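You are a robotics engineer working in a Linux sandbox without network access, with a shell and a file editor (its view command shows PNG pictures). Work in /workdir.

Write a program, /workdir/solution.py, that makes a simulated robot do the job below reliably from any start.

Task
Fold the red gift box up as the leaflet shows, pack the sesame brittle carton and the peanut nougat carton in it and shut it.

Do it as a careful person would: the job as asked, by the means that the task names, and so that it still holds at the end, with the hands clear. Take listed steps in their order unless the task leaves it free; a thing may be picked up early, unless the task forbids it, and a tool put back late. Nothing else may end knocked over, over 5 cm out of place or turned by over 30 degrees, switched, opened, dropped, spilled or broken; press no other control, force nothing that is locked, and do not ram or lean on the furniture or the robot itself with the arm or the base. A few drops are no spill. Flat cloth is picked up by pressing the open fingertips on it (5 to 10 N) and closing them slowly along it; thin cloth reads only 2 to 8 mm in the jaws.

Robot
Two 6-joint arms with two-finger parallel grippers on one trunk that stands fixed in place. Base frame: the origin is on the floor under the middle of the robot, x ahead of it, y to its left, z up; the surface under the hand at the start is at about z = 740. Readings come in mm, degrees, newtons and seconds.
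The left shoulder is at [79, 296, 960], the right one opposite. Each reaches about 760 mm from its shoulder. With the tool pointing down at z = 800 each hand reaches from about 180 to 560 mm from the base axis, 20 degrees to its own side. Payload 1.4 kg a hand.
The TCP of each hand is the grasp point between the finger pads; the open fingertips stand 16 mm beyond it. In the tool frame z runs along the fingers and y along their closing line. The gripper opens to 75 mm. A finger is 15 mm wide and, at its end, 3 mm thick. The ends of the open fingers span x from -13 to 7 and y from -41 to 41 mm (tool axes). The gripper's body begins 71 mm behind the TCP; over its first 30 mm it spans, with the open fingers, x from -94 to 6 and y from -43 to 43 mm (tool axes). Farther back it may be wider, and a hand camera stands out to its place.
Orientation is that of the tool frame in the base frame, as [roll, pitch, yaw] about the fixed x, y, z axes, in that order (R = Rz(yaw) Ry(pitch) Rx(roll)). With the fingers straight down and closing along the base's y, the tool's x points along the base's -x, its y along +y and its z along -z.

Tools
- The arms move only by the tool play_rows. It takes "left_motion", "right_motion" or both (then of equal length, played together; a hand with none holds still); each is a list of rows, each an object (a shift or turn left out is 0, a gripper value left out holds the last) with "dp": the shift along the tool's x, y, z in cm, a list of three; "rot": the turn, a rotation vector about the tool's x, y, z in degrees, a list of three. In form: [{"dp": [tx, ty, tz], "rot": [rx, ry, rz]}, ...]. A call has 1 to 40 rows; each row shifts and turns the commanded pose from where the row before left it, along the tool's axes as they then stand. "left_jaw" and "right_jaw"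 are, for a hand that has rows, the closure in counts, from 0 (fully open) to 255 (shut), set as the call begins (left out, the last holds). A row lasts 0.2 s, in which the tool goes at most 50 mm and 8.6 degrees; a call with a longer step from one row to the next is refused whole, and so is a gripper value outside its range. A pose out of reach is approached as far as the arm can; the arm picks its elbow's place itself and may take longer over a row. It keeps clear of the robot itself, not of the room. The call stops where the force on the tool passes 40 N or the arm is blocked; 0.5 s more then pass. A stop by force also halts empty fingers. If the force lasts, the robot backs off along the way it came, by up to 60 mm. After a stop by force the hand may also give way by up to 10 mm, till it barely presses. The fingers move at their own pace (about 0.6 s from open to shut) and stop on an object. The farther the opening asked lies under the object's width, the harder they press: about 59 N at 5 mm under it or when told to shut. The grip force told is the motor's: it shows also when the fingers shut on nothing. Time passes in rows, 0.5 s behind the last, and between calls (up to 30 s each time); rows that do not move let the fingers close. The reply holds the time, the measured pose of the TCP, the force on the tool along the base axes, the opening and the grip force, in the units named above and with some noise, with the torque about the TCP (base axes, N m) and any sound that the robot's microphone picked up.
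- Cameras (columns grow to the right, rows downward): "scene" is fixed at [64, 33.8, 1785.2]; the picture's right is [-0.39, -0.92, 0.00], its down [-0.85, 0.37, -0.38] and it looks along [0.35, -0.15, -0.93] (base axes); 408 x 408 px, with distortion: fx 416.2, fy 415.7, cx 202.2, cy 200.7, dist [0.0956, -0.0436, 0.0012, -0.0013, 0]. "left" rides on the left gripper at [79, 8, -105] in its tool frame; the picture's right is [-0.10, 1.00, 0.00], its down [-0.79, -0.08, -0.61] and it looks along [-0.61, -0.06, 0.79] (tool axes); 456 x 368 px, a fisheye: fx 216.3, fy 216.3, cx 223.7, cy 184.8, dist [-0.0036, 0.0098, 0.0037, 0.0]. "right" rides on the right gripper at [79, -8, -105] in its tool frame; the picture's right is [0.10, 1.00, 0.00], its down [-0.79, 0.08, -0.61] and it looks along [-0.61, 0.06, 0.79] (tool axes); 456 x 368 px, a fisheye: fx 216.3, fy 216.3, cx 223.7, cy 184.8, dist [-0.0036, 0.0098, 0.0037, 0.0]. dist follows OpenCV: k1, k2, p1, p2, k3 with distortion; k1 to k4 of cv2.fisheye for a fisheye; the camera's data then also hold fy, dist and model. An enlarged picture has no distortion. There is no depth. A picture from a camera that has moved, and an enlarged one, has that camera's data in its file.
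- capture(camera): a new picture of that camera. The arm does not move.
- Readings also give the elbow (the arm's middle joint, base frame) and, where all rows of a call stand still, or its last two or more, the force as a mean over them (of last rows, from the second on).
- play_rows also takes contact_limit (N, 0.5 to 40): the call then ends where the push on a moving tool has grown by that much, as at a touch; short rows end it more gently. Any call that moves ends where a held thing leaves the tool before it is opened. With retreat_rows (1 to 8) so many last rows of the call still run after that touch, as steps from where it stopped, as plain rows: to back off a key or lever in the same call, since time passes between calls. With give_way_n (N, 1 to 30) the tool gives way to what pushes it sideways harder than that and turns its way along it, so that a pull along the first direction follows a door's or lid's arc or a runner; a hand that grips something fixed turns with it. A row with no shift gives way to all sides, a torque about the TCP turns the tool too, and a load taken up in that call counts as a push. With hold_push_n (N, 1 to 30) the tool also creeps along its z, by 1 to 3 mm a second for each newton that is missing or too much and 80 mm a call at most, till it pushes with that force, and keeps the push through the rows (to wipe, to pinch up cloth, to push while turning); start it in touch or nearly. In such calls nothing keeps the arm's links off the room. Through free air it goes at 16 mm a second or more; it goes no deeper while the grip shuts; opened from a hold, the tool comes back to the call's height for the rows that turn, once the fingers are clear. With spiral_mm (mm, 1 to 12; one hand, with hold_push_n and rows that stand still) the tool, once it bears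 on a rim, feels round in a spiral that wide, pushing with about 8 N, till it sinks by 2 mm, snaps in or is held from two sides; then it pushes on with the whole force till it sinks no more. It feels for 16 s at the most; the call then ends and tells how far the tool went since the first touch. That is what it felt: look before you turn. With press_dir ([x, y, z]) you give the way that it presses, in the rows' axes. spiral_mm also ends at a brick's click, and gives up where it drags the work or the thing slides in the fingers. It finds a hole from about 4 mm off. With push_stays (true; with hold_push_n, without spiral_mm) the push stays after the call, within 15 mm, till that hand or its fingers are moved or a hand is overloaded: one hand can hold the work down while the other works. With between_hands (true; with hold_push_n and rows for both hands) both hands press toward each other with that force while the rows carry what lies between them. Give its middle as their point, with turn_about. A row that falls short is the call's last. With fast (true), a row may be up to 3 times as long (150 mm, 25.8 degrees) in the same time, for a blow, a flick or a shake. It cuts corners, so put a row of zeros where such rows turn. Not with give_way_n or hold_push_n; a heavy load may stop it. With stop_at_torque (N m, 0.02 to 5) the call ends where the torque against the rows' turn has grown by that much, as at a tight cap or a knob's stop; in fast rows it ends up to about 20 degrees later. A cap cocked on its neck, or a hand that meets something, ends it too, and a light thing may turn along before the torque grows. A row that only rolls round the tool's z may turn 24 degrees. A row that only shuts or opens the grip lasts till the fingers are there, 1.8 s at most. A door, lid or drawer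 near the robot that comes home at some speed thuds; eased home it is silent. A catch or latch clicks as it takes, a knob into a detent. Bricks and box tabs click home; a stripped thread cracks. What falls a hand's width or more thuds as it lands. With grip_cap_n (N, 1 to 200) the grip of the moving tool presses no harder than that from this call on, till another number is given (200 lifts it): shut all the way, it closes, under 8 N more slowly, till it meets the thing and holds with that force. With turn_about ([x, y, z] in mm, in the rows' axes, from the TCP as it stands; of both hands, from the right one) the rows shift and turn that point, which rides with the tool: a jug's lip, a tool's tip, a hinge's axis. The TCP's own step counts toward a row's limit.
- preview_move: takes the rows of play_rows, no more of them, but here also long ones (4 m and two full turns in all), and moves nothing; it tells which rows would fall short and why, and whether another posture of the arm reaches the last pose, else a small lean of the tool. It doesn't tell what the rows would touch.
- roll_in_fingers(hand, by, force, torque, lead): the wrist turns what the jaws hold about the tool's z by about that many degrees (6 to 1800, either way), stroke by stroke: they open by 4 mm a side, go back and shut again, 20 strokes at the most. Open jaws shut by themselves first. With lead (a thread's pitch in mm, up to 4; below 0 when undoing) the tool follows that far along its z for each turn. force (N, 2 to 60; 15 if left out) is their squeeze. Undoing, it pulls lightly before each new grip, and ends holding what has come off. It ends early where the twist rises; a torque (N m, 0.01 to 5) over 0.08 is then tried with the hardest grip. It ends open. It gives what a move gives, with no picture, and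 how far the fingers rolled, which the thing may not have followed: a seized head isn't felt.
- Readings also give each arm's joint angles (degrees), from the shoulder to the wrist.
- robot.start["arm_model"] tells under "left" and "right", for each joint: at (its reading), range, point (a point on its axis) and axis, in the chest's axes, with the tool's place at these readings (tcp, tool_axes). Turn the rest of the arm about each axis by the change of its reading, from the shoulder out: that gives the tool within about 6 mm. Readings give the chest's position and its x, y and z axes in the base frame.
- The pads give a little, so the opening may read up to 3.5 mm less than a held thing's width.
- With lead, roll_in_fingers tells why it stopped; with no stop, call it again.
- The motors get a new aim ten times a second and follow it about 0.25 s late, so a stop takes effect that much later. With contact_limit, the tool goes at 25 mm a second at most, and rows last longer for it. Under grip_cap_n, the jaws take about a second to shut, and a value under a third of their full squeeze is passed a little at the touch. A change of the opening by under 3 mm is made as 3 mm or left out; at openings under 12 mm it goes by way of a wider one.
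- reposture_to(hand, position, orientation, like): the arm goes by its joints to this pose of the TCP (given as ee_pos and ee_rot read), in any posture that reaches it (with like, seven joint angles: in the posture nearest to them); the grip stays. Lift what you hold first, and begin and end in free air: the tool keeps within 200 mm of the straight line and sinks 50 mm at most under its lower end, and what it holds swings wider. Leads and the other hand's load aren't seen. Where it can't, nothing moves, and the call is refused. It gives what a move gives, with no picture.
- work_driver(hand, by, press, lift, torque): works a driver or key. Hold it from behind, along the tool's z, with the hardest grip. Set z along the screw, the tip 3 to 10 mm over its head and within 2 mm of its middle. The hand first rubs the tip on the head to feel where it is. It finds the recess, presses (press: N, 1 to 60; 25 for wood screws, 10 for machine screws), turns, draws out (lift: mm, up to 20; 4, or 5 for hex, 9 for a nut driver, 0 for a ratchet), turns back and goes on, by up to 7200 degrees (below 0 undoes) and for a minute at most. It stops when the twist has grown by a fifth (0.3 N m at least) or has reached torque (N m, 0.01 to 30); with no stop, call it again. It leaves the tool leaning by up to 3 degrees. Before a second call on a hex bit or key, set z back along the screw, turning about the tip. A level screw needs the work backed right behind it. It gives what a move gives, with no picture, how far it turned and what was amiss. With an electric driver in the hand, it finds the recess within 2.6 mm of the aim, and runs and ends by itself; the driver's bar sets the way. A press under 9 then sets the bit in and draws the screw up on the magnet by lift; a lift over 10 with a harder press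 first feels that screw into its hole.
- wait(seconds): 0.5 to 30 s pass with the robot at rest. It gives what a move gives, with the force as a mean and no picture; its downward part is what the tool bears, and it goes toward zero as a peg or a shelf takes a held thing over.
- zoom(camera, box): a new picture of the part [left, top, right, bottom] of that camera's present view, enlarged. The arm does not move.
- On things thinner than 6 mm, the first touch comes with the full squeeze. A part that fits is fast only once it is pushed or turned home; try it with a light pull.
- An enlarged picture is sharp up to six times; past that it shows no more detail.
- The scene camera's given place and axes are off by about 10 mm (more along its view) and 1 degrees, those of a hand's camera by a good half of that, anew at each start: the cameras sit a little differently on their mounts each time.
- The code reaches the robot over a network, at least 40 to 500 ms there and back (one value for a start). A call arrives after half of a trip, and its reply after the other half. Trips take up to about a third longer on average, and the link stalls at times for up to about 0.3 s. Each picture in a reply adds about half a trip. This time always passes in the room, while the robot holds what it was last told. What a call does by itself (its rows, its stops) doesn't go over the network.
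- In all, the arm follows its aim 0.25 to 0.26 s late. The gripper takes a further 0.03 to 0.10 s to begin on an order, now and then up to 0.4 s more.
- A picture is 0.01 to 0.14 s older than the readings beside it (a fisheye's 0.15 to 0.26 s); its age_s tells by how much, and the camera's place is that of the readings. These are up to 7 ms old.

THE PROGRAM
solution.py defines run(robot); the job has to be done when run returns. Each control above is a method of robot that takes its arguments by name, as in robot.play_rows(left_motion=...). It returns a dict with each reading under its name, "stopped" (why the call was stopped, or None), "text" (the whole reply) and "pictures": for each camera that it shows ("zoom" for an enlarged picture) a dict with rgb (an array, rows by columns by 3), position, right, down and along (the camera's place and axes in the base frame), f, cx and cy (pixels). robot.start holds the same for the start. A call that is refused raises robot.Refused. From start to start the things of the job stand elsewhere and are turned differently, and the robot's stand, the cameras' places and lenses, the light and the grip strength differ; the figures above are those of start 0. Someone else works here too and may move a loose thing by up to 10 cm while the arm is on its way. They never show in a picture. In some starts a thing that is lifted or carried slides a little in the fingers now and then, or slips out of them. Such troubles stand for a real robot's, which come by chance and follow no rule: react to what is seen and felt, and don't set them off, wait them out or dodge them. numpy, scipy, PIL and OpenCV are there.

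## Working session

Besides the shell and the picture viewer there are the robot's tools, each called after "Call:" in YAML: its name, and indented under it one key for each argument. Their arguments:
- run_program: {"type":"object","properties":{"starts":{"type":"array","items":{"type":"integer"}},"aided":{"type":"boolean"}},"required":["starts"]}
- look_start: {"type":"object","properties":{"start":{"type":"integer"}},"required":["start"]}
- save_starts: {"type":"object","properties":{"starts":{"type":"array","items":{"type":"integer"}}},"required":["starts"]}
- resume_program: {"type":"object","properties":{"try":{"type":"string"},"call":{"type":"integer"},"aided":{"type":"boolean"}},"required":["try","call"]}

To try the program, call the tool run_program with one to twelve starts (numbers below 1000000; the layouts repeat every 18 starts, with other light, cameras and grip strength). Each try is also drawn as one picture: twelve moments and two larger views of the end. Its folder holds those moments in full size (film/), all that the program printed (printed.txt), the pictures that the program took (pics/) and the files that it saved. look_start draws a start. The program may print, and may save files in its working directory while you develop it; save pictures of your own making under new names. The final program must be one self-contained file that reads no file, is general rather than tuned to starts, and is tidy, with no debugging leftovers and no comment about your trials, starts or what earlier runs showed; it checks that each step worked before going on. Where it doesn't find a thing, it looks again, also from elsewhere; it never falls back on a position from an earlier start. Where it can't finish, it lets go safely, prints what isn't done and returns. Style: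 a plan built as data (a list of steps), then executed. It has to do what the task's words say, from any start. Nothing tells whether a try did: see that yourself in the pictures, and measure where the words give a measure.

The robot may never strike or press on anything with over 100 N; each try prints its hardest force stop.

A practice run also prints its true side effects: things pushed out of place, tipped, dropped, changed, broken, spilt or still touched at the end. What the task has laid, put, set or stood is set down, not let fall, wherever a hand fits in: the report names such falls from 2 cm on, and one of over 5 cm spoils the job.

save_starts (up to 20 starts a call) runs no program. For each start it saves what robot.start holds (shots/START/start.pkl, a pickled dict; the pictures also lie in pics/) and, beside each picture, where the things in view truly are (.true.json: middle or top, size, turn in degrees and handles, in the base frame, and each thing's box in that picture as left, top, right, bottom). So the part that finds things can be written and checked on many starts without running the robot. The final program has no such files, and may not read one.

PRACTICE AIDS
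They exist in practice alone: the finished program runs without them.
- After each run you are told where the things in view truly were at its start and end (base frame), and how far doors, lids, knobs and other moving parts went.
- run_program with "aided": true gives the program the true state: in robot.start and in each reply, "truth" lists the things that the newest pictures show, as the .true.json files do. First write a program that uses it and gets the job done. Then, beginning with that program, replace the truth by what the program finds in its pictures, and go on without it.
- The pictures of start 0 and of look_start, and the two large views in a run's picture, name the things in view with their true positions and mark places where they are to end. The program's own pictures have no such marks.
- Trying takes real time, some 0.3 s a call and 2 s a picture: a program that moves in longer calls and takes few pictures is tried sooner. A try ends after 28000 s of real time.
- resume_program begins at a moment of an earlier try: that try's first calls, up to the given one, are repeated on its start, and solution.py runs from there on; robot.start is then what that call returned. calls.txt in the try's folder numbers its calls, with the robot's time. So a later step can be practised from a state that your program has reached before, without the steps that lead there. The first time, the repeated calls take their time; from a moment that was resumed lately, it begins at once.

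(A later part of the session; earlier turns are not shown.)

```bash
cd /workdir; cat src/j_job.py src/y_plan.py src/z_run.py; cat dev/k1.py; cat dev/harness.py build.py lg.sh
```

```text
# ---------------------------------------------------------------- folding and packing

def springs_back_to(angle):
    """Where a crease comes to rest that was bent this far."""
    return 0.6 * (angle - 13)


class Job(Bench):
    """The steps of the leaflet. Each begins and ends with both hands watching the box."""

    def __init__(self, robot):
        super().__init__(robot)
        self.arms_known = False
        self.locked = set()         # sides whose tabs have clicked home

    def calibrate(self):
        self.learn_arms()
        self.arms_known = True

    def pin(self, hand, pose, force):
        """Presses the flat card to the table with this force."""
        self.go({hand: [backed_off(pose, 70), backed_off(pose, 9)]}, jaws={hand: 75})
        self.go({hand: [pose, pushing(pose, force)]}, speed=20)

    def unpin(self, hand, pose):
        self.go({hand: [pose, backed_off(pose, 80)]}, speed=100)

    def bend(self, hand, pose, angles, force, most):
        """Pushes a crease through these angles, as hard as it takes to keep up; returns the angle reached."""
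        for angle in angles:
            waypoint, way = pose(angle), (pose(angle + 1) - pose(angle - 1))[:3] / 2
            for _ in range(3):
                self.go({hand: [pushing(waypoint, force * unit(way))]}, speed=50)
                lag = (waypoint[:3] - self.rig.felt(hand, waypoint[9:])) @ unit(way)
                force = np.clip(force + np.clip(0.12 * lag, -1, 1.2), 0, most)
                if lag < 5:
                    break
        return angle - lag / np.linalg.norm(way)

    def prise(self, hand, fold, edge, out, heading, lean, top):
        """Catches a flat panel's free edge on one finger and swings it up by about top degrees."""
        out, edge = vec(out, 0), vec(edge, 0)
        radius = (edge[:2] - PANELS[fold][1]) @ out[:2]
        lean = lean + 7 * out[:2]
        point = lowest(heading, lean)
        point[1] = 15 * np.sign(tool(heading)[:, 1] @ out)

        def at(outward, z, inward=0.0, upward=0.0):
            return aim(edge + outward * out + z * UP, heading, lean, upward * UP - inward * out, point)

        self.go({hand: [at(-5, 45)]}, jaws={hand: 30}, rest=1)
        self.check_unmoved(hand)
        angle = max(0, self.angle(fold))
        gap = radius * sin(angle)

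        def on_arc(angle, force, along):
            outward = radius * (cos(angle) - 1) - gap * sin(7)
            return at(outward, radius * sin(angle) - gap, force * cos(along), 2 - force * sin(along))

        start = on_arc(angle, 0, 0)[:3] @ out - edge @ out
        self.go({hand: [at(start + 6, 9)]}, speed=60)
        self.go({hand: [at(start + 6, 0), at(start + 6, -0.5, 0, -4), at(start - 1, -0.5, 10, -4), at(start - 1, -0.5, 10, -2)]},
                speed=22)
        for _ in range(5):
            ahead = np.linspace(angle, min(top + 4, angle + 20), 4)[1:]
            self.go({hand: [on_arc(a, 10, max(angle, a - 8)) for a in ahead]}, speed=40)
            angle = np.degrees(np.arcsin(np.clip((self.rig.felt(hand, point)[2] + gap) / radius, 0, 1)))
            if angle > top - 8:
                break
        self.go({hand: [pushing(on_arc(angle, 0, 0), (0, 0, 2)), at(8, radius * sin(angle)), at(8, 70)]}, speed=70)
        return springs_back_to(angle)

    def lift_front_wall(self):
        self.pin('right', ON_BACK_WALL, (0, -3, -15))
        rest = self.prise('left', 'front', (42, -111.8), (0, -1), 0, (30, 0), 54)
        self.unpin('right', ON_BACK_WALL)
        return {'front': rest}

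    def lift_wing(self):
        self.pin('left', ON_LID, (-3, 0, -15))
        self.go({'right': [aim((170, 110, 90), -80, (15, -15))]})
        rest = self.prise('right', 'right wing', (119.7, 166), (1, 0), -90, (0, -15), 22)
        self.unpin('left', ON_LID)
        return {'right wing': rest}

    def pinch_flat_wing(self):
        """Slips a finger under the wing of the flat lid, turns the wing up and takes it."""
        axes = tool(*lid_lift(0, 0, 45)[3:6])

        def lower_finger(at, back=0.0, force=(0, 0, 0)):
            return aim_axes(at, axes, force, vec(1, -12, 15.5 - back))

        self.pin('left', ON_LID, (0, 0, -12))
        self.go({'right': [aim((180, 110, 90), -80, (35, -15)), lower_finger((130, 166, 40))]}, jaws={'right': 24}, rest=1)
        self.check_unmoved('right')
        self.go({'right': [lower_finger((126, 166, 9))]}, speed=60)
        self.go({'right': [lower_finger((125, 166, 2.5), 0, (0, 0, -1)), lower_finger((112, 166, 2.5), 0, (-3, 0, -1))]}, speed=20)
        path = [lower_finger(folded(wing=wing).place('right wing', (119.7, 166, 0)), back)
                for wing, back in ((20, 7), (30, 9), (40, 12), (46, 16))]
        deep = aim_axes(folded(wing=46).place('right wing', (98, 166, 0)), axes, point=vec(0, -12, 8))
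        self.go({'right': path + [deep]}, speed=40)
        self.pinch({'right': lid_lift(0, 0, 45)}, cap=5, speed=20)
        self.unpin('left', ON_LID)
        self.pin('left', ON_SIDE_WALL, (0, 0, -15))

    def raise_back_wall(self):
        """Lifts the lid by its wing and so bends the back wall well past upright, for it springs back."""
        if self.angle('back') < 10:
            self.pinch_flat_wing()
        else:
            self.pin('left', ON_SIDE_WALL, (0, 0, -15))
            self.check_unmoved('right')
            pose = lid_lift(self.angle('back'), self.angle('lid'), self.angle('right wing'))
            self.go({'right': [backed_off(pose, 50), pose]}, jaws={'right': 30}, speed=80)
            self.pinch({'right': pose}, cap=5)
        self.go({'right': [lid_lift(back, lid, wing, 1) for back, lid, wing in
                           ((15, 5, 45), (30, 9, 45), (45, 11, 45), (60, 13, 45), (75, 15, 42))
                           if back > min(self.angle('back'), 70)]}, speed=40)
        self.pinch({'right': lid_lift(75, 15, 42, 1)})
        reached = self.bend('right', lid_push, (85, 97, 109, 121, 132, 143), 3.5, 9)
        self.rig.call('wait', seconds=25)
        self.go({'right': [lid_lift(125, -33, 18), lid_lift(105, -24, 20), lid_lift(92, -18, 22)]}, speed=40)
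        self.rig.jaws({'right': 30})
        self.go({'right': [backed_off(lid_lift(92, -18, 22), 55)]})
        self.unpin('left', ON_SIDE_WALL)
        return {'back': springs_back_to(reached) + 10, 'lid': -24, 'right wing': 24}

    def raise_front_wall(self):
        self.pin('left', ON_SIDE_WALL, (0, 0, -15))
        self.check_unmoved('right')
        self.go({'right': [aim(at, 0, (10, -25)) for at in ((60, -122, 100), (30, -121, 40), (30, -119, 12))]}, jaws={'right': 0})
        self.go({'right': [aim((30, -108, 12), 0, (10, -25))] + [front_push(a) for a in range(35, 111, 15)]}, speed=50)
        reached = self.bend('right', front_push, (125, 138, 148), 3.2, 9)
        self.rig.call('wait', seconds=25)
        self.go({'right': [backed_off(front_push(a), 0) for a in (120, 100, 75)] + [aim((40, -80, 110), 0, (10, -25))]}, speed=80)
        self.unpin('left', ON_SIDE_WALL)
        return {'front': springs_back_to(reached) + 10}

    def fold_ear(self, hand, wall):
        def push(angle):
            return ear_push(wall, angle)

        way = 1 if wall == 'front' else -1
        self.pin(other(hand), ON_SIDE_WALL, (0, 0, -15))
        self.check_unmoved(hand)
        first = -5 if wall == 'front' else -15
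        behind, after = backed_off(shifted(push(first), y=-20 * way), 0), backed_off(push(72), 0)
        over, clear = ((30, 0, 55), (35, 0, 55)) if wall == 'front' else ((50, -5, 45), (50, -25, 50))
        self.go({hand: [shifted(behind, *over), behind]}, jaws={hand: 0})
        self.go({hand: [push(angle) for angle in np.linspace(first, 112, 7)]}, speed=50)
        reached = self.bend(hand, push, (131, 149, 164), 1.2, 3)
        self.go({hand: [backed_off(push(angle), 0) for angle in (140, 112, 92)] + [after, shifted(after, *clear)]}, speed=70)
        self.unpin(other(hand), ON_SIDE_WALL)
        return {f'{hand} {wall} ear': springs_back_to(reached) - 4, wall: self.angle(wall) - 7}

    def straighten_back_wall(self):
        """The ears have pressed the back wall outward; one of them serves to pull it upright."""
        self.pin('right', ON_SIDE_WALL, (0, 0, -15))
        self.check_unmoved('left')
        back, ear = self.angle('back'), self.angle('left back ear')
        taken, pulled = ear_pinch(back, ear), ear_pinch(92, ear, (0, -0.3, -1.5))
        self.go({'left': [shifted(taken, 0, -25, 50), taken]}, jaws={'left': 26})
        self.pinch({'left': taken}, cap=20)
        self.go({'left': [ear_pinch((back + 92) / 2, ear), pulled]}, speed=30, rest=1)
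        self.rig.jaws({'left': 26})
        self.go({'left': [shifted(backed_off(pulled, 0), 0, -25, 50)]})
        self.unpin('right', ON_SIDE_WALL)
        return {'back': 86}

    def raise_side_wall(self, side):
        """One hand tips the box by its front wall, so that the other gets under the side wall."""
        def low(x, z):
            return aim((x, -18, z), -90, (47, -18))

        holder = other(side)
        self.pinch_front_wall(holder)
        self.look([side], drift=4, expect={'front': 90})
        self.go({side: [low(225, 70), low(212, 14)], holder: [wall_pinch(tilt=7)]}, jaws={side: 0}, rest=1)
        self.go({side: [low(182, 14)]}, speed=60)
        self.go({side: [side_push(25, 3, 0.3)], holder: [wall_pinch()]}, speed=40)
        self.go({side: [side_push(a, a / 9, 0.6) for a in (40, 55, 70, 80, 92)] + [side_push(90, 35, 1)]}, speed=60, rest=10)
        path = [side_push(a, 10, 0) for a in (80, 60, 40)]
        self.go({side: path + [shifted(path[-1], 35, 0, 25), aim((200, -50, 170), -30, (15, -10))]}, speed=80)
        self.free_front_wall(holder)
        return {side + ' outer': 47, side + ' top': 4, side + ' inner': 4, 'front': 82}

    def roll_inner_wall(self, side):
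        """Rolls the inner wall over into the box, squeezes it to the outer one and presses its tabs home."""
        holder, rig = other(side), self.rig
        self.pinch_front_wall(holder)
        self.look([side], drift=4, expect={'front': 90})
        outer = self.angle(side + ' outer')
        inner = outer + self.angle(side + ' top') + self.angle(side + ' inner')
        start = shifted(side_roll(inner - 4, outer - 4), x=14)
        self.go({side: [shifted(start, 15, 0, 60), start]}, jaws={side: 50})
        self.go({side: [side_roll(a, min(90, a - inner + outer - 2), 0.8)
                        for a in np.linspace(inner + 2, max(120, inner + 10), 4)]}, speed=60, rest=1)
        self.bend(side, side_roll, [a for a in (140, 160, 180, 200, 218) if a > min(inner + 10, 210)], 1.2, 5)
        self.free_front_wall(holder)
        self.go({side: [side_squeeze(68, 26), side_squeeze(68)]}, jaws={side: 26}, speed=40)
        for closure in range(3):
            self.go({side: [side_squeeze()]}, jaws={side: closure}, grip_cap_n=200, speed=30, rest=4)
            if rig.opening(side) < 6.7 and rig.reading[side + '_grip_force'] > 30:
                break
        for force in (4, 13, 16, 19, 22):
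            self.go({side: [side_squeeze(force=force)]}, jaws={side: 0}, grip_cap_n=7, speed=30, rest=3)
            if 'click' in rig.reading['text']:
                self.locked.add(side)
                break
        here = side_squeeze(z=rig.felt(side)[2])
        self.go({side: [here]})
        self.go({side: [here]}, jaws={side: 24}, rest=4, grip_cap_n=200)
        self.go({side: [shifted(side_squeeze(z=95), y=-25)]})
        angles = (90, 90, 90) if side in self.locked else (60, 50, 50)
        return {'front': 89, **{f'{side} {part}': angle for part, angle in zip(('outer', 'top', 'inner'), angles)}}

    def stands_locked(self, side):
        return side in self.locked and self.angle(side + ' outer') > 82

    def pack(self, name):
        """Lays a carton in the box: the first along the back wall, the second before it."""
        if name not in self.cartons:
            self.find_carton(name)
        first = not any(self.in_box(key) for key in CARTONS)
        y, tilt = (26, -17) if first else (-23, 8)
        hand, lean, size = self.take(name)

        def over(x, y, z, tilt=0.0):
            waypoint = aim_axes((x, y, z), turn((1, 0, 0), -tilt) @ tool(0, lean, 0), point=HELD)
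            return in_room(hand, waypoint, self.belief.pose)

        beside = vec(over(215, -10, 45)[:3], self.carried[1][3:])
        self.carry(name, size, [beside, over(205, -25, 92)], rest=1)
        self.check_unmoved(other(hand))
        self.carry(name, size, [over(0, 0, 92), over(0, 0.8 * y, 72, tilt), over(0, y, 45, tilt)], speed=90)
        self.set_down(name, size, over(0, y, CARD + 1 + 9 * cos(tilt) + 20 * abs(sin(tilt)), tilt),
                      [over(0, 0.8 * y, 45, tilt), over(0, 0.4 * y, 70, tilt / 2), over(0, -5, 105)])

    def fold_wings(self):
        """Each hand bends its wing past square, in turn, while the other steadies the lid."""
        def both(right, left, **options):
            self.go({'right': right, 'left': left}, **options)

        def at(wing, lid=-12):
            return wing_pinch(lid, wing, 1)

        taken = {hand: wing_pinch(self.angle('lid'), self.angle(hand + ' wing')) for hand in HANDS}
        self.go({hand: [backed_off(pose, 50), pose] for hand, pose in taken.items()}, jaws=dict.fromkeys(HANDS, 30), speed=80, rest=1)
        self.pinch(taken)
        both([at(25, -20), at(45)], [at(25, -20), at(45)], speed=70)
        both([at(45)], [at(wing) for wing in (65, 85, 108)], speed=70, rest=25)
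        both([at(wing) for wing in (45, 45, 65, 85, 108)], [at(80), at(55)], speed=70, rest=25)
        both([at(80, -3), at(55, -3)], [at(55, -3)], speed=70)
        last = wing_pinch(-3, 55)
        both([last], [last], jaws=dict.fromkeys(HANDS, 30), rest=3)
        both([backed_off(last, 50)], [backed_off(last, 50)])
        return {'left wing': 55, 'right wing': 55, 'lid': -17}

    def fold_tuck(self):
        taken = tuck_pinch(self.angle('lid'), self.angle('tuck'))
        self.go({'right': [shifted(taken, 80, -30, 0), shifted(taken, x=42), taken]}, jaws={'right': 30}, speed=100, rest=1)
        self.pinch({'right': taken})
        self.go({'right': [tuck_pinch(*key) for key in ((-10, 30), (-18, 60, 1), (-30, 90, 2), (-42, 112, 2))
                           if key[1] > self.angle('tuck')]}, speed=60)
        self.rig.call('wait', seconds=20)
        last = tuck_pinch(-4, 62)
        self.go({'right': [tuck_pinch(-25, 85), last]}, speed=60)
        self.go({'right': [last]}, jaws={'right': 30}, rest=3)
        self.go({'right': [shifted(last, x=45), shifted(last, 110, -30, 0)]})
        return {'tuck': 64, 'lid': -15, 'right wing': 50}

    def enter_wings(self):
        """Both hands press the wings in and lower the lid till the wings are between the side walls."""
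        def both(path, **options):
            self.go(dict.fromkeys(HANDS, path), **options)

        lid = min(self.angle('lid'), 20)
        both([lid_corner(lid, 75, 8, 25), lid_corner(lid, 42, 8), lid_corner(lid, 30, 4)], jaws=dict.fromkeys(HANDS, 50), speed=80, rest=1)
        path = [lid_corner(lid + 3, 18, 1, force=(-0.3, -0.5, -0.5))]
        path += [lid_corner(angle, out, force=(-0.7, -0.5, -0.5)) for angle, out in ((lid + 8, 8), (0, 0), (15, 0), (30, 0)) if angle > lid + 4]
        both(path + [lid_corner(angle, up=4, force=(-0.6, -0.6, -1)) for angle in (45, 58)], speed=50, rest=1)
        both([lid_corner(58, 12, up=4, force=(0, 0, -0.7))], speed=40, rest=20)
        both([lid_corner(58, 12, 10, 4), lid_corner(58, 20, 25, 4), lid_corner(58, 100, 25, 4)], speed=50)
        return {'lid': 35, 'left wing': 87, 'right wing': 87, 'tuck': self.angle('tuck')}

    def shut_lid(self):
        """Squeezes the tuck under, leads it in behind the front wall and presses the lid down."""
        def grip(lid, tuck, force=0.0):
            self.go({'right': [ridge_grip(lid, tuck, force=force)]}, jaws={'right': ridge_span(tuck)}, speed=40, rest=1)

        lid, tuck = self.angle('lid'), self.angle('tuck')
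        self.go({'left': [ASIDE]})
        path = [ridge_grip(angle, tuck, -4) for angle in (lid - 14, lid, (lid + 54) / 2, 54)]
        self.go({'right': [shifted(path[0], 90, 0, 10), path[0]]}, jaws={'right': ridge_span(tuck)}, speed=100, grip_cap_n=200)
        self.go({'right': path[1:]}, speed=50, rest=1)
        for angle in (80, 95, 106, 116, 126):
            grip(54, angle, np.interp(angle, [80, 126], [0, 1.5]))
        grip(62, 126, 1.5)
        grip(69, 120, 1.5)
        opening = ridge_span(120) + 8
        self.rig.jaws({'right': opening})
        self.go({'right': [lid_press(69, opening, 1)]}, speed=40)
        self.go({'right': [lid_press(80, opening, 2), lid_press(90, opening, 3)]}, speed=30, rest=5)
        self.go({'right': [shifted(lid_press(90, opening), z=50)]})
        return {'lid': 88, 'tuck': 90}


# ---------------------------------------------------------------- the plan

Step = namedtuple('Step', 'name action place creases check')
Place = namedtuple('Place', 'x yaw inset slack')    # inset: the least distance from the table's front edge
ASKEW = Place(385, -128, 100, 12)                   # the front wall's end is clear of the robot's body
FAR = Place(390, -90, 62, 14)
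NEAR = Place(352, -90, 62, 13)
ABOUT_NEAR = NEAR._replace(slack=24)
TRIES = 4


def bent(*limits):
    """A check that each of these creases, given with its least angle, is bent at least so far."""
    return lambda job: all(job.angle(fold) >= least for fold, least in limits)


def make_plan():
    """The steps in their order: what each is called, what it does, the creases it moves and its check."""
    plan = [Step('find the blank and the cartons', Job.survey, None, [], lambda job: len(job.cartons) == len(CARTONS)),
            Step('learn how the arms stand', Job.calibrate, ASKEW, [], lambda job: job.arms_known),
            Step('lift the front wall', Job.lift_front_wall, ASKEW, ['front'], bent(('front', 21))),
            Step('lift a wing', Job.lift_wing, FAR, ['right wing'], bent(('right wing', 4))),
            Step('raise the back wall', Job.raise_back_wall, FAR, ['back', 'lid', 'right wing'], bent(('back', 78))),
            Step('raise the front wall', Job.raise_front_wall, FAR, ['front'], bent(('front', 78)))]
    plan += [Step(f'fold the {side} {wall} ear in', partial(Job.fold_ear, hand=side, wall=wall), NEAR,
                  [f'{side} {wall} ear', wall], bent((f'{side} {wall} ear', 72)))
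             for side in ('right', 'left') for wall in ('back', 'front')]
    plan += [Step('set the back wall upright', Job.straighten_back_wall, NEAR, ['back'], bent(('back', 82)))]
    plan += [Step(f'raise the {side} side wall', partial(Job.raise_side_wall, side=side), ABOUT_NEAR,
                  [side + ' outer', 'front'], bent((side + ' outer', 30))) for side in ('right', 'left')]
    plan += [Step(f'roll the {side} inner wall in', partial(Job.roll_inner_wall, side=side), ABOUT_NEAR,
                  [side + ' outer', side + ' top', side + ' inner'], partial(Job.stands_locked, side=side))
             for side in ('left', 'right')]
    plan += [Step(f'pack the {name} carton', partial(Job.pack, name=name), ABOUT_NEAR, [], partial(Job.in_box, name=name))
             for name in CARTONS]
    lid = ['lid', 'tuck', 'left wing', 'right wing']
    plan += [Step('fold the wings', Job.fold_wings, NEAR, lid, bent(('left wing', 42), ('right wing', 42))),
             Step('fold the tuck', Job.fold_tuck, NEAR, lid, bent(('tuck', 50))),
             Step('lead the wings into the box', Job.enter_wings, NEAR, lid,
                  bent(('lid', 22), ('left wing', 75), ('right wing', 75))),
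             Step('shut the lid', Job.shut_lid, ABOUT_NEAR, lid, bent(('lid', 84)))]
    return plan


def carry_out(job, step):
    """Does a step till its check is met; returns whether it is."""
    job.place, job.loose, sure = step.place, step.creases, True
    for tries_left in range(TRIES, -1, -1):
        try:
            if job.table and not sure:
                job.find_box()
            sure = False
            if step.check(job) or not tries_left:
                break
            if step.place:
                job.arrange()
            expected = step.action(job)
            job.watch()
            job.look(drift=4, expect=expected)
            sure = True
        except Setback as setback:
            print(f'{step.name}: {setback}')
            job.withdraw()
    return step.check(job)


def run(robot):
    job, plan = Job(robot), make_plan()
    for number, step in enumerate(plan):
        if not carry_out(job, step):
            job.withdraw()
            print('Not done:', '; '.join(step.name for step in plan[number:]))
            return
    print('The box is folded, packed and shut.')

def run(robot):
    job,_=restore(robot);rig=job.rig;job.place=ASKEW
    def one(lx,ly,F,down,top=11,up=2,speed=40):
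        out=vec(0,-1,0);edge=vec(42,-111.8,0);lean=vec(lx,-ly);point=lowest(0,lean);point[1]=12*np.sign(tool(0)[:,1]@out);h='left'
        at=lambda o,z,i=0.,u=0.:aim(edge+o*out+z*UP,0,lean,u*UP-i*out,point)
        job.go({h:[at(-5,45)]},jaws={h:24},rest=1);job.look([h],drift=4)
        job.go({h:[at(6,9)]},speed=60)
        job.go({h:[at(6,0),at(6,-.5,0,-down),at(-1,-.5,F,-down),at(-1,-.5,F,-2)]},speed=22)
        a=rig.felt(h,point);job.go({h:[at(-1,top*k/3,F,up) for k in(1,2,3)]},speed=speed);b=rig.felt(h,point)
        slip=b[1]>-95
        if not slip: rig.call('capture',camera=h)
        log('RES',lx,ly,F,down,'touch',a[1:],'lift',b[1:],'SLIP' if slip else tangles())
        job.go({h:[at(-1,top,0,0),at(8,top+5),at(8,40)]},speed=70)
    P=pinning((-20,125),0,34)
    V=[(30,7,10,4),(18,7,10,4),(0,7,10,4),(18,0,10,4),(0,0,10,4),(18,-7,10,4),(0,-7,10,4),(18,14,10,4),(18,7,5,4),(18,0,5,4),(-15,7,10,4),(-15,0,10,4),(38,0,10,4),(30,0,10,4),(0,0,5,4),(18,-14,10,4),(8,3,10,4),(8,3,10,8)]
    for i,v in enumerate(V):
        try:
            if i%6==0: job.watch();job.look(drift=10);job.arrange();job.pin('right',P,(0,-3,-18))
            one(*v)
            if i%6==5: job.unpin('right',P)
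        except Setback as e: log('RES',v,e);job.withdraw();job.find_box();job.pin('right',P,(0,-3,-18))
    _print('done')
import pickle,base64,zlib,time,traceback,sys
np.set_printoptions(precision=1,suppress=True,linewidth=200)
TRUTH={};FRESH=set();CALLS=[0];LOOKS=[];LOG=open('log.txt','w');CLOCK=[0];NOTES=[]
def log(*a): LOG.write('%4d %4.0f '%(CALLS[0],CLOCK[0])+' '.join(map(str,a))+'\n');LOG.flush()
_print=print
def print(*a): log('!!',*a);NOTES.append(' '.join(map(str,a))[:110])
def tname(n): return n.replace('red gift box ','').replace(' wall top',' top').replace(' wall','').replace('lid wing','wing').replace(' flap','').replace(' carton','')
def note(r):
    for t in r.get('truth',[]): TRUTH[tname(t['name'])]=t;FRESH.add(tname(t['name']))
def caller():
    f=sys._getframe(2);o=[]
    while f:
        if f.f_code.co_name not in('go','move','<dictcomp>','<listcomp>','call','jaws','shot','carry_out','run','both','look','hlook') and 'self' in f.f_locals and isinstance(f.f_locals['self'],Bench): o.append('%s:%d'%(f.f_code.co_name,f.f_lineno))
        f=f.f_back
    return '<'.join(o[:2])
_call=Rig.call
def call(self,control,**kw):
    r=_call(self,control,**kw);CALLS[0]+=1;CLOCK[0]=r.get('clock',CLOCK[0])
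    if control=='play_rows': FRESH.clear()
    note(r)
    if control=='play_rows':
        extra=[l[:160] for l in r['text'].split('\n') if l and not l.startswith(('left_','right_','clock','chest','left joints','right joints','stops so far'))]
        s=''
        for h in HANDS:
            if h+'_motion' in kw:
                w=self.present(h);R=turn(UP,self.belief.yaw);d=self.felt(h)*[1 if h=='right' else -1,1,1]-self.belief.to_box(w[:3])
                s+=' %s%s d%s F%s o%.1f'%(h[0],self.belief.to_box(w[:3]).round().astype(int),d.round().astype(int),(vec(r[h+'_force'])@R).round().astype(int),r[h+'_opening'])
        log('  mv',caller(),s,r['stopped'] or '',extra or '')
        if PEEK and any(p in caller() for p in PEEK):
            r2=_call(self,'capture',camera='scene');CALLS[0]+=1;note(r2);log('     peek',tangles(),tbox())
    return r
Rig.call=call
def short(n): return ''.join(w[0] for w in n.split()) if ' ' in n else n
def tangles(): return ' '.join(short(n)+'=%.0f'%TRUTH[n]['now'] for n in FOLDS if n in FRESH and abs(TRUTH[n]['now'])>0.7 and abs(TRUTH[n]['now']-90)>2.6)
def tbox():
    t=TRUTH.get('red gift box');return '' if 'red gift box' not in FRESH else '(%d %d %d%s)'%(*t['centre'][:2],t['yaw'],' tilt %d'%t['tilt'] if t['tilt'] else '')
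def cmp(b):
    o=[]
    for n in FOLDS:
        a=b.angle(n);t=TRUTH[n]['now'] if n in FRESH else None
        if (t is not None and abs(t-a)>3) or(abs(a)>2 and abs(a-90)>3): o.append(short(n)+'=%.0f'%a+('' if t is None else '/%.0f'%t)+('*' if t is not None and abs(t-a)>5 else ''))
    return ' '.join(o)
_shot=Rig.shot
def shot(self,camera,box=None):
    s=_shot(self,camera,box);s.call=CALLS[0];return s
Rig.shot=shot
def meta(s): return dict(call=s.call,camera=s.camera,mount=s.mount,play=s.play,q=s.q,lead=s.lead)
_match=match_box
def match_box(belief,shots,drift):
    rec=dict(mean=belief.mean.copy(),cov=belief.cov.copy(),drift=drift,shots=[meta(s) for s in shots],truth={n:TRUTH[n] for n in FRESH})
    share=_match(belief,shots,drift);LOOKS.append(rec);rec['after']=belief.mean.copy()
    log('  look',caller(),''.join(s.camera[0] for s in shots),'%.2f'%share,belief.pose,tbox(),cmp(belief));return share
_seek=seek_carton
def seek_carton(shots,name,table):
    r=_seek(shots,name,table);t=TRUTH.get(name) if name in FRESH or len(shots)>2 else None
    log('  carton',caller(),name[:6],len(shots),r and(r[0],r[1][2]),t and(t['centre'],t['yaw'],t['tilt']));return r
def flat(o): return {k:v for k,v in o.__dict__.items() if k not in('rig','belief','arms','robot','go','table','place')}
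def checkpoint(job,k):
    rig=job.rig;d=flat(rig);d['reading']={k:v for k,v in rig.reading.items() if k not in('pictures','truth')}
    pickle.dump(dict(step=k,calls=CALLS[0],rig=d,belief=flat(rig.belief),arms={h:flat(a) for h,a in rig.arms.items()},job=flat(job),table=job.table.__dict__),open('ck_%02d.pkl'%k,'wb'))
def restore(robot):
    d=pickle.loads(zlib.decompress(base64.b64decode(STATE)))
    rig=Rig.__new__(Rig);rig.__dict__.update(d['rig']);rig.robot=robot;rig.arms={}
    for h in HANDS: a=rig.arms[h]=Arm.__new__(Arm);a.__dict__.update(d['arms'][h])
    b=rig.belief=Belief.__new__(Belief);b.__dict__.update(d['belief']);b.arms=rig.arms
    for h in HANDS: rig.arms[h].error=b.mean[b.ARM[h]]
    job=Job.__new__(Job);job.__dict__.update(d['job']);job.rig,job.belief,job.go=rig,b,rig.go
    job.table=Table.__new__(Table);job.table.__dict__.update(d['table']);CALLS[0]=d['calls'];note(robot.start)
    return job,d['step']
def run(robot):
    note(robot.start);job,k0=restore(robot) if STATE else(Job(robot),0);plan=make_plan();k=k0;ok=True;t0=time.time()
    try:
        for k in range(k0,min(len(plan),UNTIL)):
            step=plan[k];log('STEP',k,step.name);n=[0]
            def counted(job,act=step.action):
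                n[0]+=1
                if n[0]>1: NOTES.append('again %d'%k);log('!! again',step.name)
                return act(job)
            ok=carry_out(job,step._replace(action=counted))
            if not ok: job.withdraw();break
            checkpoint(job,k+1)
            if k==0: log('table',job.table.front,job.table.back);cv2.imwrite('map.png',np.dstack([job.table.free*255]*2+[job.table.top*255])[::-1,::-1])
            if step.name in globals().get('AFTER',{}): AFTER[step.name](job)
    except Exception: ok=False;log(traceback.format_exc());NOTES.append(traceback.format_exc()[-300:])
    pickle.dump((LOOKS,{h:a.__dict__ for h,a in job.rig.arms.items()}),open('looks.pkl','wb'))
    log('END',ok,k);_print('OK' if ok else 'FAILED','step',k,'t=%.0f real=%.0f'%(CLOCK[0],time.time()-t0),' | '.join(NOTES)[:700])
import sys,glob,base64,zlib,pickle,argparse
a=argparse.ArgumentParser();a.add_argument('mode');a.add_argument('--ck');a.add_argument('--until',type=int,default=99);a.add_argument('--peek',default='');a.add_argument('--extra');a=a.parse_args()
s=''.join(open(f).read() for f in sorted(glob.glob('/workdir/src/[a-y]_*.py')))
if a.mode=='final': s+=open('/workdir/src/z_run.py').read()
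else:
    ck=None
    if a.ck:
        r,k=a.ck.split(':');f=glob.glob('/workdir/runs/%s/ck_%02d.pkl'%(r,int(k)))[0];ck=open(f,'rb').read();print('resume',f.split('/')[-2],'call',pickle.loads(ck)['calls'])
    s+='UNTIL=%d;PEEK=%r\nSTATE=%r\n'%(a.until,[p for p in a.peek.split(',') if p],ck and base64.b64encode(zlib.compress(ck)))
    s+=open('/workdir/dev/harness.py').read()
    if a.extra: s+=open('/workdir/dev/%s.py'%a.extra).read()
compile(s,'solution.py','exec');open('/workdir/solution.py','w').write(s)
#!/bin/bash
# lg.sh RUN from-step [to-step]
f=runs/$1/log.txt
awk -v a=$2 -v b=${3:-$2} '$3=="STEP"{s=$4} s>=a&&s<=b' $f | sed -E 's/^ *([0-9]+) +[0-9]+ +/\1 /; s/<[a-z_]+:[0-9]+//; s/mv //; s/\[ +/[/g; s/  +/ /g; s/np.float64//g; s/array//g; s/\(the readings are from.*//; s/; the commanded pose.*//' | cut -c1-${W:-170}
```

```bash
cd /workdir; grep -E "RES|one|mv" runs/061_start1/log.txt | sed -E 's/np.float64//g; s/  +/ /g' | grep RES | cut -c1-200; sed -n 1,22p runs/061_start1/log.txt | sed -E 's/  +/ /g' | cut -c1-170; ls runs/061_start1 runs/061_start1/pics | head -40
```

```text
 127 239 RES (30, 7, 10, 4) a move fell short (stopped in row 5 (left hand): the arm was blocked (hand on something outside); the commanded pose is now the measured one)
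 144 272 RES (18, 7, 10, 4) a move fell short (stopped in row 5 (left hand): the arm was blocked (hand on something outside); the commanded pose is now the measured one)
 161 305 RES (0, 7, 10, 4) a move fell short (stopped in row 5 (left hand): the arm was blocked (hand on something outside); the commanded pose is now the measured one)
 178 338 RES 18 0 10 4 touch [-23.5 20.8] lift [-9.5 43.1] SLIP
 184 350 RES 0 0 10 4 touch [-43.2 14.6] lift [-19.7 37.4] SLIP
 190 361 RES 18 -7 10 4 touch [-18.9 10.5] lift [-12.8 31.5] SLIP
 202 390 RES 0 -7 10 4 touch [-29.1 7. ] lift [-17.5 29.2] SLIP
 208 402 RES 18 14 10 4 touch [-33.6 32.7] lift [-14. 62.5] SLIP
 214 412 RES 18 7 5 4 touch [-105.9 3. ] lift [-57. 30.1] SLIP
 220 422 RES 18 0 5 4 touch [-70.7 4.9] lift [-58.3 24.6] SLIP
 227 434 RES -15 7 10 4 touch [-105.5 4.5] lift [-105. 15.5] front=2 back=3
 233 446 RES -15 0 10 4 touch [-44. 8.7] lift [-32.1 28.4] SLIP
 245 474 RES 38 0 10 4 touch [-28.8 15.8] lift [-17.4 37.8] SLIP
 251 485 RES 30 0 10 4 touch [-25.2 18.5] lift [-12.2 40. ] SLIP
 257 497 RES 0 0 5 4 touch [-81.1 3.3] lift [-62.3 22.3] SLIP
 263 508 RES 18 -14 10 4 touch [-20.4 7.1] lift [-16. 22.7] SLIP
 269 520 RES 8 3 10 4 touch [-28.7 20.2] lift [-14.5 44.7] SLIP
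 274 530 RES (8, 3, 10, 8) a move fell short (stopped in row 16 (left hand): the arm was blocked (hand on something outside); the commanded pose is now the measured one)
 118 221 mv watch:1127 l[-123 -95 150] d[0 0 1] F[-2 2 1] o74.8 r[154 22 150] d[-1 1 0] F[-1 1 1] o74.5 
 120 221 look lr 0.99 [331.9 -11.3 235.1] (347 -14 -125) 
 121 225 mv pin:1436 r[-19 125 11] d[ 1 -1 -2] F[ 4 -2 1] o74.5 
 122 229 mv pin:1437 r[-24 125 4] d[ 2 -3 -2] F[ 2 2 20] o74.5 
 123 232 mv l[-38 -95 49] d[-2 -2 -3] F[-1 -1 2] o23.7 
 124 232 look l 0.99 [336.3 -11.9 235.6] (350 -13 -125) 
 125 234 mv l[ -38 -106 13] d[-2 -2 -2] F[ 0 -1 3] o23.7 
 126 237 mv l[-38 -99 3] d[-8 4 2] F[ -1 -12 4] o24.6 
 127 239 mv l[-38 -99 15] d[ -6 -12 -2] F[0 0 0] o23.7 stopped in row 5 (left hand): the arm was blocked (hand on something outside); the commanded pose is now the measur
 127 239 RES (30, 7, 10, 4) a move fell short (stopped in row 5 (left hand): the arm was blocked (hand on something outside); the commanded pose is now the measured one)
 128 241 mv withdraw:1196 l[ -45 -110 13] d[0 8 1] F[1 0 1] o43.6 r[-29 125 9] d[ 3 -2 -2] F[0 0 1] o74.5 
 129 243 mv withdraw:1200 l[ -69 -115 57] d[-1 13 4] F[ 0 -1 -2] o43.6 
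 130 245 mv withdraw:1201 l[ -69 -115 160] d[0 6 5] F[ 1 -1 -3] o43.6 
 131 247 mv withdraw:1200 r[ -1 124 50] d[ 7 -6 -7] F[-1 0 -2] o74.5 
 132 248 mv withdraw:1201 r[ -1 124 160] d[ 3 -2 -8] F[ 0 0 -3] o74.5 
 133 252 mv watch:1127<find_box:1159 l[-123 -94 150] d[0 9 7] F[0 1 0] o74.7 r[154 20 150] d[ 2 -1 5] F[-1 1 1] o74.5 
 137 254 look find_box:1161 lr 0.99 [336.2 -9.8 235.5] (351 -12 -125) 
 138 258 mv pin:1436 r[-19 125 11] d[ 2 -1 -2] F[ 3 -2 2] o74.5 
 139 261 mv pin:1437 r[-24 125 4] d[ 4 -3 -2] F[ 4 2 21] o74.5 
 140 264 mv l[-37 -95 48] d[-1 0 -2] F[ 0 -1 0] o24.1 
 141 264 look l 1.00 [339.1 -10. 235.8] (353 -12 -125) 
 142 267 mv l[ -37 -106 12] d[-1 -2 -3] F[-1 3 1] o24.1 
runs/061_start1:
calls.txt
film
film.png
log.txt
pics
printed.txt
solution.py

runs/061_start1/pics:
145_right.json
145_right.png
147_left.json
147_left.png
148_right.json
148_right.png
153_left.json
153_left.png
166_left.json
166_left.png
167_right.json
167_right.png
172_left.json
172_left.png
185_left.json
185_left.png
187_right.json
187_right.png
191_left.json
191_left.png
205_left.json
205_left.png
206_right.json
206_right.png
210_left.json
210_left.png
217_left.json
217_left.png
223_left.json
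223_left.png
```

View /workdir/start0/pics/000_scene.png

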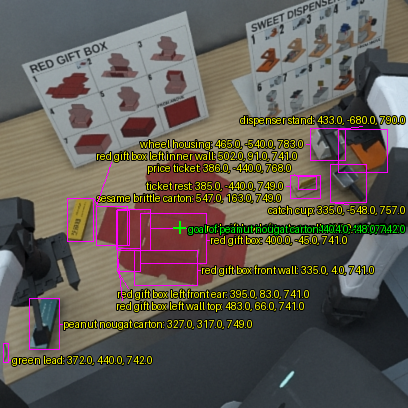

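```bash
cd /workdir; W=200 ./lg.sh 060_start1 2 | head -60; echo; W=200 ./lg.sh 060_start14 2 3
```

```text
117 STEP 2 lift the front wall
118 pin:1436 r[4 60 11] d[1 0 -2] F[3 -1 2] o74.5 
119 pin:1437 r[-1 60 4] d[2 -2 -1] F[4 3 20] o74.5 
120 prise:1465 l[-38 -92 49] d[-2 0 -2] F[-1 2 2] o29.7 
121 look check_unmoved:1152 l 1.00 [335.8 -10.7 235.1] (349 -12 -125) 
122 prise:1475 l[-38 -103 13] d[-2 -2 -3] F[1 -2 2] o29.7 
123 prise:1476 l[-38 -96 4] d[-3 0 2] F[1 -1 1] o29.7 stopped in row 10 (right hand): the force on the tool passed its limit at 40 N 
123 !! lift the front wall: a move fell short (stopped in row 10 (right hand): the force on the tool passed its limit at 40 N 
124 withdraw:1196 l[-42 -97 6] d[0 8 2] F[1 0 1] o49.6 r[-5 60 9] d[1 0 0] F[0 1 0] o74.5 
125 withdraw:1200 l[-67 -103 49] d[0 1 2] F[1 3 -2] o49.6 
126 withdraw:1201 l[-67 -103 160] d[0 -1 0] F[1 -1 -2] o49.6 
127 withdraw:1200 r[24 59 50] d[4 -4 -5] F[-2 1 -2] o74.5 
128 withdraw:1201 r[24 59 160] d[2 -1 -2] F[-4 1 0] o74.5 
129 watch:1127 l[-123 -95 150] d[-1 2 1] F[-1 1 0] o74.7 r[154 21 150] d[1 -1 2] F[-3 0 0] o74.5 
133 look find_box:1161 lr 0.99 [336.2 -8.6 234.9] (351 -12 -125) 
133 !! again lift the front wall
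134 pin:1436 r[4 60 11] d[2 1 -1] F[2 0 0] o74.5 
135 pin:1437 r[-1 60 4] d[3 -1 0] F[4 4 19] o74.5 
136 prise:1465 l[-38 -92 49] d[-1 -2 -3] F[0 -1 0] o30.1 
137 look check_unmoved:1152 l 0.99 [340.4 -7.4 235.2] (354 -9 -125) 
138 prise:1475 l[-38 -103 13] d[-1 0 -2] F[2 -1 2] o30.1 
139 prise:1476 l[-38 -96 4] d[-6 5 2] F[0 -12 5] o30.9 
140 prise:1480 l[-38 -93 24] d[-5 82 39] F[0 0 0] o30.1 
141 prise:1484 l[-38 -105 74] d[2 -2 1] F[0 -1 -2] o30.1 
142 unpin:1440 r[44 60 70] d[-2 1 0] F[-2 1 -2] o74.5 
143 watch:1127 l[-123 -95 150] d[0 -1 2] F[0 1 -1] o75.0 r[154 21 150] d[-1 -1 1] F[-2 1 0] o74.5 
145 look lr 0.99 [340.8 -5.9 234.9] (355 -9 -125) 
145 !! again lift the front wall
146 pin:1436 r[4 60 11] d[1 -1 -2] F[2 0 1] o74.5 
147 pin:1437 r[-1 60 4] d[3 -2 -1] F[3 3 18] o74.5 
148 prise:1465 l[-38 -92 49] d[-2 -2 -2] F[1 0 1] o30.3 
149 look check_unmoved:1152 l 0.99 [344.4 -5.1 235.1] (358 -7 -125) 
150 prise:1475 l[-38 -103 13] d[0 0 -2] F[1 -1 1] o30.3 
151 prise:1476 l[-38 -96 4] d[-5 5 2] F[-1 -9 3] o31.2 
152 prise:1480 l[-38 -93 24] d[-7 77 34] F[0 0 -1] o30.3 
153 prise:1484 l[-38 -105 74] d[-1 -2 0] F[0 1 -3] o30.3 
154 unpin:1440 r[44 60 70] d[-1 -1 1] F[-3 0 -1] o74.5 
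155 watch:1127 l[-123 -95 150] d[1 -3 0] F[0 0 -2] o75.0 r[154 22 150] d[-2 -1 2] F[-2 1 -1] o74.5 
157 look lr 0.99 [344.7 -3.5 234.8] (360 -6 -126) 
159 look arrange:1352 lr 0.99 [344.6 -3.5 234.8] (360 -6 -126) 
160 drag:1377 l[-69 -53 48] d[1 0 0] F[0 0 1] o0.0 r[71 51 48] d[1 -2 -1] F[1 0 0] o0.0 
162 look drag:1379 lr 0.96 [344.2 -4. 234.8] (360 -6 -126) 
163 drag:1382 l[-70 -53 12] d[1 -2 -1] F[1 -1 1] o0.0 r[70 51 12] d[1 -2 -1] F[1 0 2] o0.0 
164 drag:1383 l[-70 -53 3] d[1 -3 0] F[0 -2 7] o0.0 r[70 51 3] d[1 -2 3] F[1 0 10] o0.0 
165 drag:1384 l[-68 -61 3] d[1 -4 1] F[0 -1 3] o0.0 r[77 36 3] d[-1 3 3] F[0 1 4] o0.0 
166 drag:1385 l[-68 -61 103] d[0 -2 2] F[0 0 -2] o0.0 r[77 36 103] d[1 1 -1] F[-1 -1 -3] o0.0 
167 watch:1127 l[-117 -102 150] d[0 -2 2] F[-1 2 0] o74.8 r[152 30 150] d[0 0 2] F[-2 0 1] o75.0 
169 look arrange:1357 lr 0.99 [336.5 -0.5 234.3] (352 -3 -126) 
169 !! again lift the front wall
170 pin:1436 r[4 60 11] d[2 -1 -1] F[3 -1 1] o75.0 
171 pin:1437 r[-1 60 4] d[4 -4 -1] F[2 2 19] o75.0 
172 prise:1465 l[-38 -92 49] d[1 -1 -1] F[0 -1 1] o30.3 
173 look check_unmoved:1152 l 1.00 [340. -0.3 234.4] (354 -2 -126) 
174 prise:1475 l[-38 -103 13] d[1 0 -1] F[0 1 2] o30.3 
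175 prise:1476 l[-38 -96 4] d[-7 6 2] F[-1 -12 6] o31.2 
176 prise:1480 l[-38 -93 24] d[-8 78 34] F[0 0 -2] o30.3 
177 prise:1484 l[-38 -105 74] d[0 -2 2] F[0 -1 0] o30.3 
178 unpin:1440 r[44 60 70] d[-1 -1 1] F[-3 1 -1] o75.0 
179 watch:1127 l[-121 -97 150] d[1 -2 1] F[2 0 -2] o74.8 r[153 23 150] d[-2 0 2] F[-3 1 0] o75.0 
181 look lr 0.99 [341.3 1.6 233.8] (356 -1 -127) 

105 STEP 2 lift the front wall
106 pin:1436 r[4 60 11] d[0 2 2] F[3 0 2] o75.1 
107 pin:1437 r[-1 60 4] d[-1 -1 6] F[3 4 20] o74.9 
108 prise:1465 l[-38 -92 49] d[-1 -2 -3] F[1 0 1] o29.9 
109 look check_unmoved:1152 l 0.99 [400.6 14.4 231.9] (391 11 -128) 
110 prise:1475 l[-38 -103 13] d[0 -3 -1] F[1 1 2] o29.9 
111 prise:1476 l[-38 -96 4] d[-3 5 3] F[0 -14 2] o30.8 
112 prise:1480 l[-38 -93 24] d[-3 5 -1] F[-1 -10 -3] o30.6 
113 prise:1480 l[-38 -84 40] d[-14 66 21] F[0 1 -1] o29.9 
114 prise:1484 l[-38 -105 74] d[-1 -1 -2] F[0 1 -3] o29.9 
115 unpin:1440 r[44 60 70] d[0 1 1] F[-4 1 -2] o75.1 
116 watch:1127 l[-117 -102 150] d[1 -1 -1] F[1 0 -1] o75.1 r[152 30 150] d[-2 1 4] F[-2 0 0] o75.1 
118 look lr 0.99 [401.9 17.2 231.7] (393 12 -128) front=3/2
120 look arrange:1352 lr 0.99 [401.8 17. 231.7] (393 12 -128) front=3/2
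121 drag:1377 l[-68 -55 48] d[-1 -2 -2] F[-1 0 1] o0.0 r[69 53 48] d[0 0 0] F[0 0 1] o0.0 
123 look drag:1379 lr 0.97 [400.8 17.5 231.6] (393 12 -128) front=3/2
124 drag:1382 l[-68 -54 12] d[-1 -2 -1] F[-1 0 1] o0.0 r[69 54 12] d[0 1 1] F[1 0 2] o0.0 
125 drag:1383 l[-68 -54 3] d[-2 -1 1] F[0 -3 8] o0.0 r[69 54 3] d[1 1 8] F[3 -1 10] o0.0 
126 drag:1384 l[-46 -54 3] d[-2 -2 1] F[-1 1 5] o0.0 r[91 54 3] d[-4 4 8] F[-2 1 5] o0.0 
127 drag:1385 l[-46 -54 103] d[-2 -1 0] F[-1 1 -2] o0.0 r[91 54 103] d[0 1 1] F[-2 1 0] o0.0 
128 watch:1127 l[-117 -102 150] d[-1 0 0] F[0 3 0] o75.1 r[152 30 150] d[0 3 5] F[-2 1 0] o75.1 
130 look arrange:1357 lr 0.99 [390.9 0.2 233.5] (381 -4 -126) front=3/2
130 !! again lift the front wall
131 pin:1436 r[4 60 11] d[0 1 2] F[4 -1 2] o75.1 
132 pin:1437 r[-1 60 4] d[2 -1 5] F[5 2 21] o75.1 
133 prise:1465 l[-38 -92 49] d[-2 0 -3] F[0 -2 0] o30.2 
134 look check_unmoved:1152 l 0.98 [394.3 2. 233.3] (385 -1 -127) front=3/2
135 prise:1475 l[-38 -103 13] d[-1 -2 -2] F[1 1 2] o30.2 
136 prise:1476 l[-38 -96 4] d[-3 5 3] F[0 -11 2] o31.1 
137 prise:1480 l[-38 -92 24] d[-3 4 -2] F[-2 -10 -2] o31.1 
138 prise:1480 l[-38 -83 39] d[-4 1 -3] F[-1 -8 1] o31.0 
139 prise:1480 l[-38 -70 50] d[-5 7 -5] F[1 -8 5] o30.8 
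140 prise:1484 l[-38 -105 74] d[-4 -2 -2] F[0 0 -2] o30.2 
141 unpin:1440 r[44 60 70] d[-1 3 2] F[-3 1 0] o75.1 
142 watch:1127 l[-120 -99 150] d[0 -2 -2] F[1 0 -1] o75.1 r[153 26 150] d[-1 2 5] F[-2 1 0] o75.1 
144 look lr 0.99 [394.9 3.7 233.3] (386 -1 -127) front=27/28
144 STEP 3 lift a wing
146 look arrange:1352 lr 0.99 [394.8 3.6 233.3] (386 -1 -127) front=27/28
147 drag:1377 l[-83 -27 48] d[-1 -1 -2] F[-1 1 0] o0.0 r[84 25 48] d[1 2 0] F[0 1 1] o0.0 
149 look drag:1379 lr 0.96 [394.1 4.5 233. ] (386 -1 -127) front=29/28
150 drag:1382 l[-83 -26 12] d[-1 -1 -1] F[0 0 0] o0.0 r[84 27 12] d[0 2 1] F[-1 1 1] o0.0 
151 drag:1383 l[-83 -26 3] d[-1 -1 1] F[0 0 7] o0.0 r[84 27 3] d[1 2 8] F[4 -1 10] o0.0 
152 drag:1384 l[-45 -77 3] d[-1 2 2] F[0 0 4] o0.0 r[52 69 3] d[-12 7 8] F[1 -1 6] o0.0 
153 drag:1385 l[-45 -77 103] d[0 -1 -1] F[0 0 -2] o0.0 r[52 69 103] d[2 2 -1] F[-2 2 -1] o0.0 
154 watch:1127 l[-150 -40 150] d[0 2 2] F[1 1 0] o74.3 r[150 -40 150] d[1 3 2] F[0 2 0] o74.9 
156 look arrange:1357 lr 0.99 [396.1 4.5 273.1] (388 1 -87) front=28/28
157 take:1232 r[260 -50 190] d[2 1 -1] F[0 0 -1] o74.9 
158 take:1233 l[-230 -50 150] d[-1 -2 -2] F[0 -3 0] o74.3 
159 take:1236 l[-266 33 108] d[0 -1 -1] F[1 -3 1] o62.5 
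160 carton take:1239 sesame 1 (([415.2, 274.9, 161.8]), (18.0)) ([407.0, 272.0, 749.0], 161.0, 0)
161 take:1236 l[-269 34 48] d[-1 0 -1] F[0 0 0] o62.5 
162 carton take:1239 sesame 1 (([414.1, 275.2, 161.2]), (18.0)) ([407.0, 272.0, 749.0], 161.0, 0)
163 take:1250 l[-269 33 35] d[-2 -1 -1] F[0 0 1] o62.5 
164 take:1251 l[-269 33 7] d[-2 0 -1] F[0 0 1] o62.5 
165 take:1253 l[-269 33 7] d[-2 -2 -4] F[0 -1 1] o37.3 
166 carry:1262 l[-269 33 39] d[-1 -3 -2] F[0 -1 -2] o37.3 
167 carry:1262 l[-306 37 39] d[-1 -1 -2] F[1 -5 0] o37.3 
168 carry:1262 l[-306 37 15] d[-1 -3 -2] F[1 -2 1] o37.3 
169 carry:1262 l[-306 37 7] d[-2 -2 -3] F[1 0 -1] o37.3 
170 set_down:1272 l[-306 37 7] d[-3 -2 -4] F[0 -1 1] o48.2 
171 set_down:1273 l[-306 37 107] d[-3 -1 -2] F[-1 0 -1] o48.2 
172 set_down:1274 l[-306 37 107] d[-3 0 -1] F[1 0 -1] o75.1 
173 carton find_carton:1172 sesame 1 (([416.6, 313.9, -179.8]), (18.0)) ([409.0, 313.0, 749.0], -180.0, 0)
174 clear:1314 l[-230 -50 150] d[-1 -1 -1] F[0 4 0] o75.1 
175 watch:1127 l[-150 -40 150] d[-1 1 1] F[0 2 0] o75.1 r[150 -40 150] d[0 2 2] F[0 2 0] o74.9 
176 pin:1436 l[-48 165 11] d[-2 -1 -1] F[-3 -4 1] o75.1 
177 pin:1437 l[-44 167 3] d[0 -4 -4] F[-3 0 16] o74.9 
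178 lift_wing:1495 r[170 110 90] d[1 1 -1] F[0 -1 -1] o74.9 
179 prise:1465 r[100 171 48] d[1 1 1] F[2 -3 0] o30.4 
180 look check_unmoved:1152 r 1.00 [401.6 -5.2 272.8] (388 1 -87) front=28
181 prise:1475 r[111 171 12] d[3 1 -1] F[1 -2 1] o30.4 
182 prise:1476 r[104 171 3] d[-9 0 9] F[12 -7 5] o31.1 
183 prise:1480 r[102 171 20] d[-7 1 2] F[7 6 -1] o31.1 
184 prise:1484 r[113 171 73] d[2 4 5] F[1 -4 1] o30.4 
185 unpin:1440 l[-77 145 73] d[-1 2 -2] F[3 5 -1] o75.1 
186 watch:1127 l[-150 -40 150] d[0 2 0] F[1 2 0] o75.1 r[150 -40 150] d[2 4 2] F[-1 2 0] o75.1 
188 look lr 0.99 [397.3 4.1 273. ] (389 1 -87) front=26/28 rw=4
```

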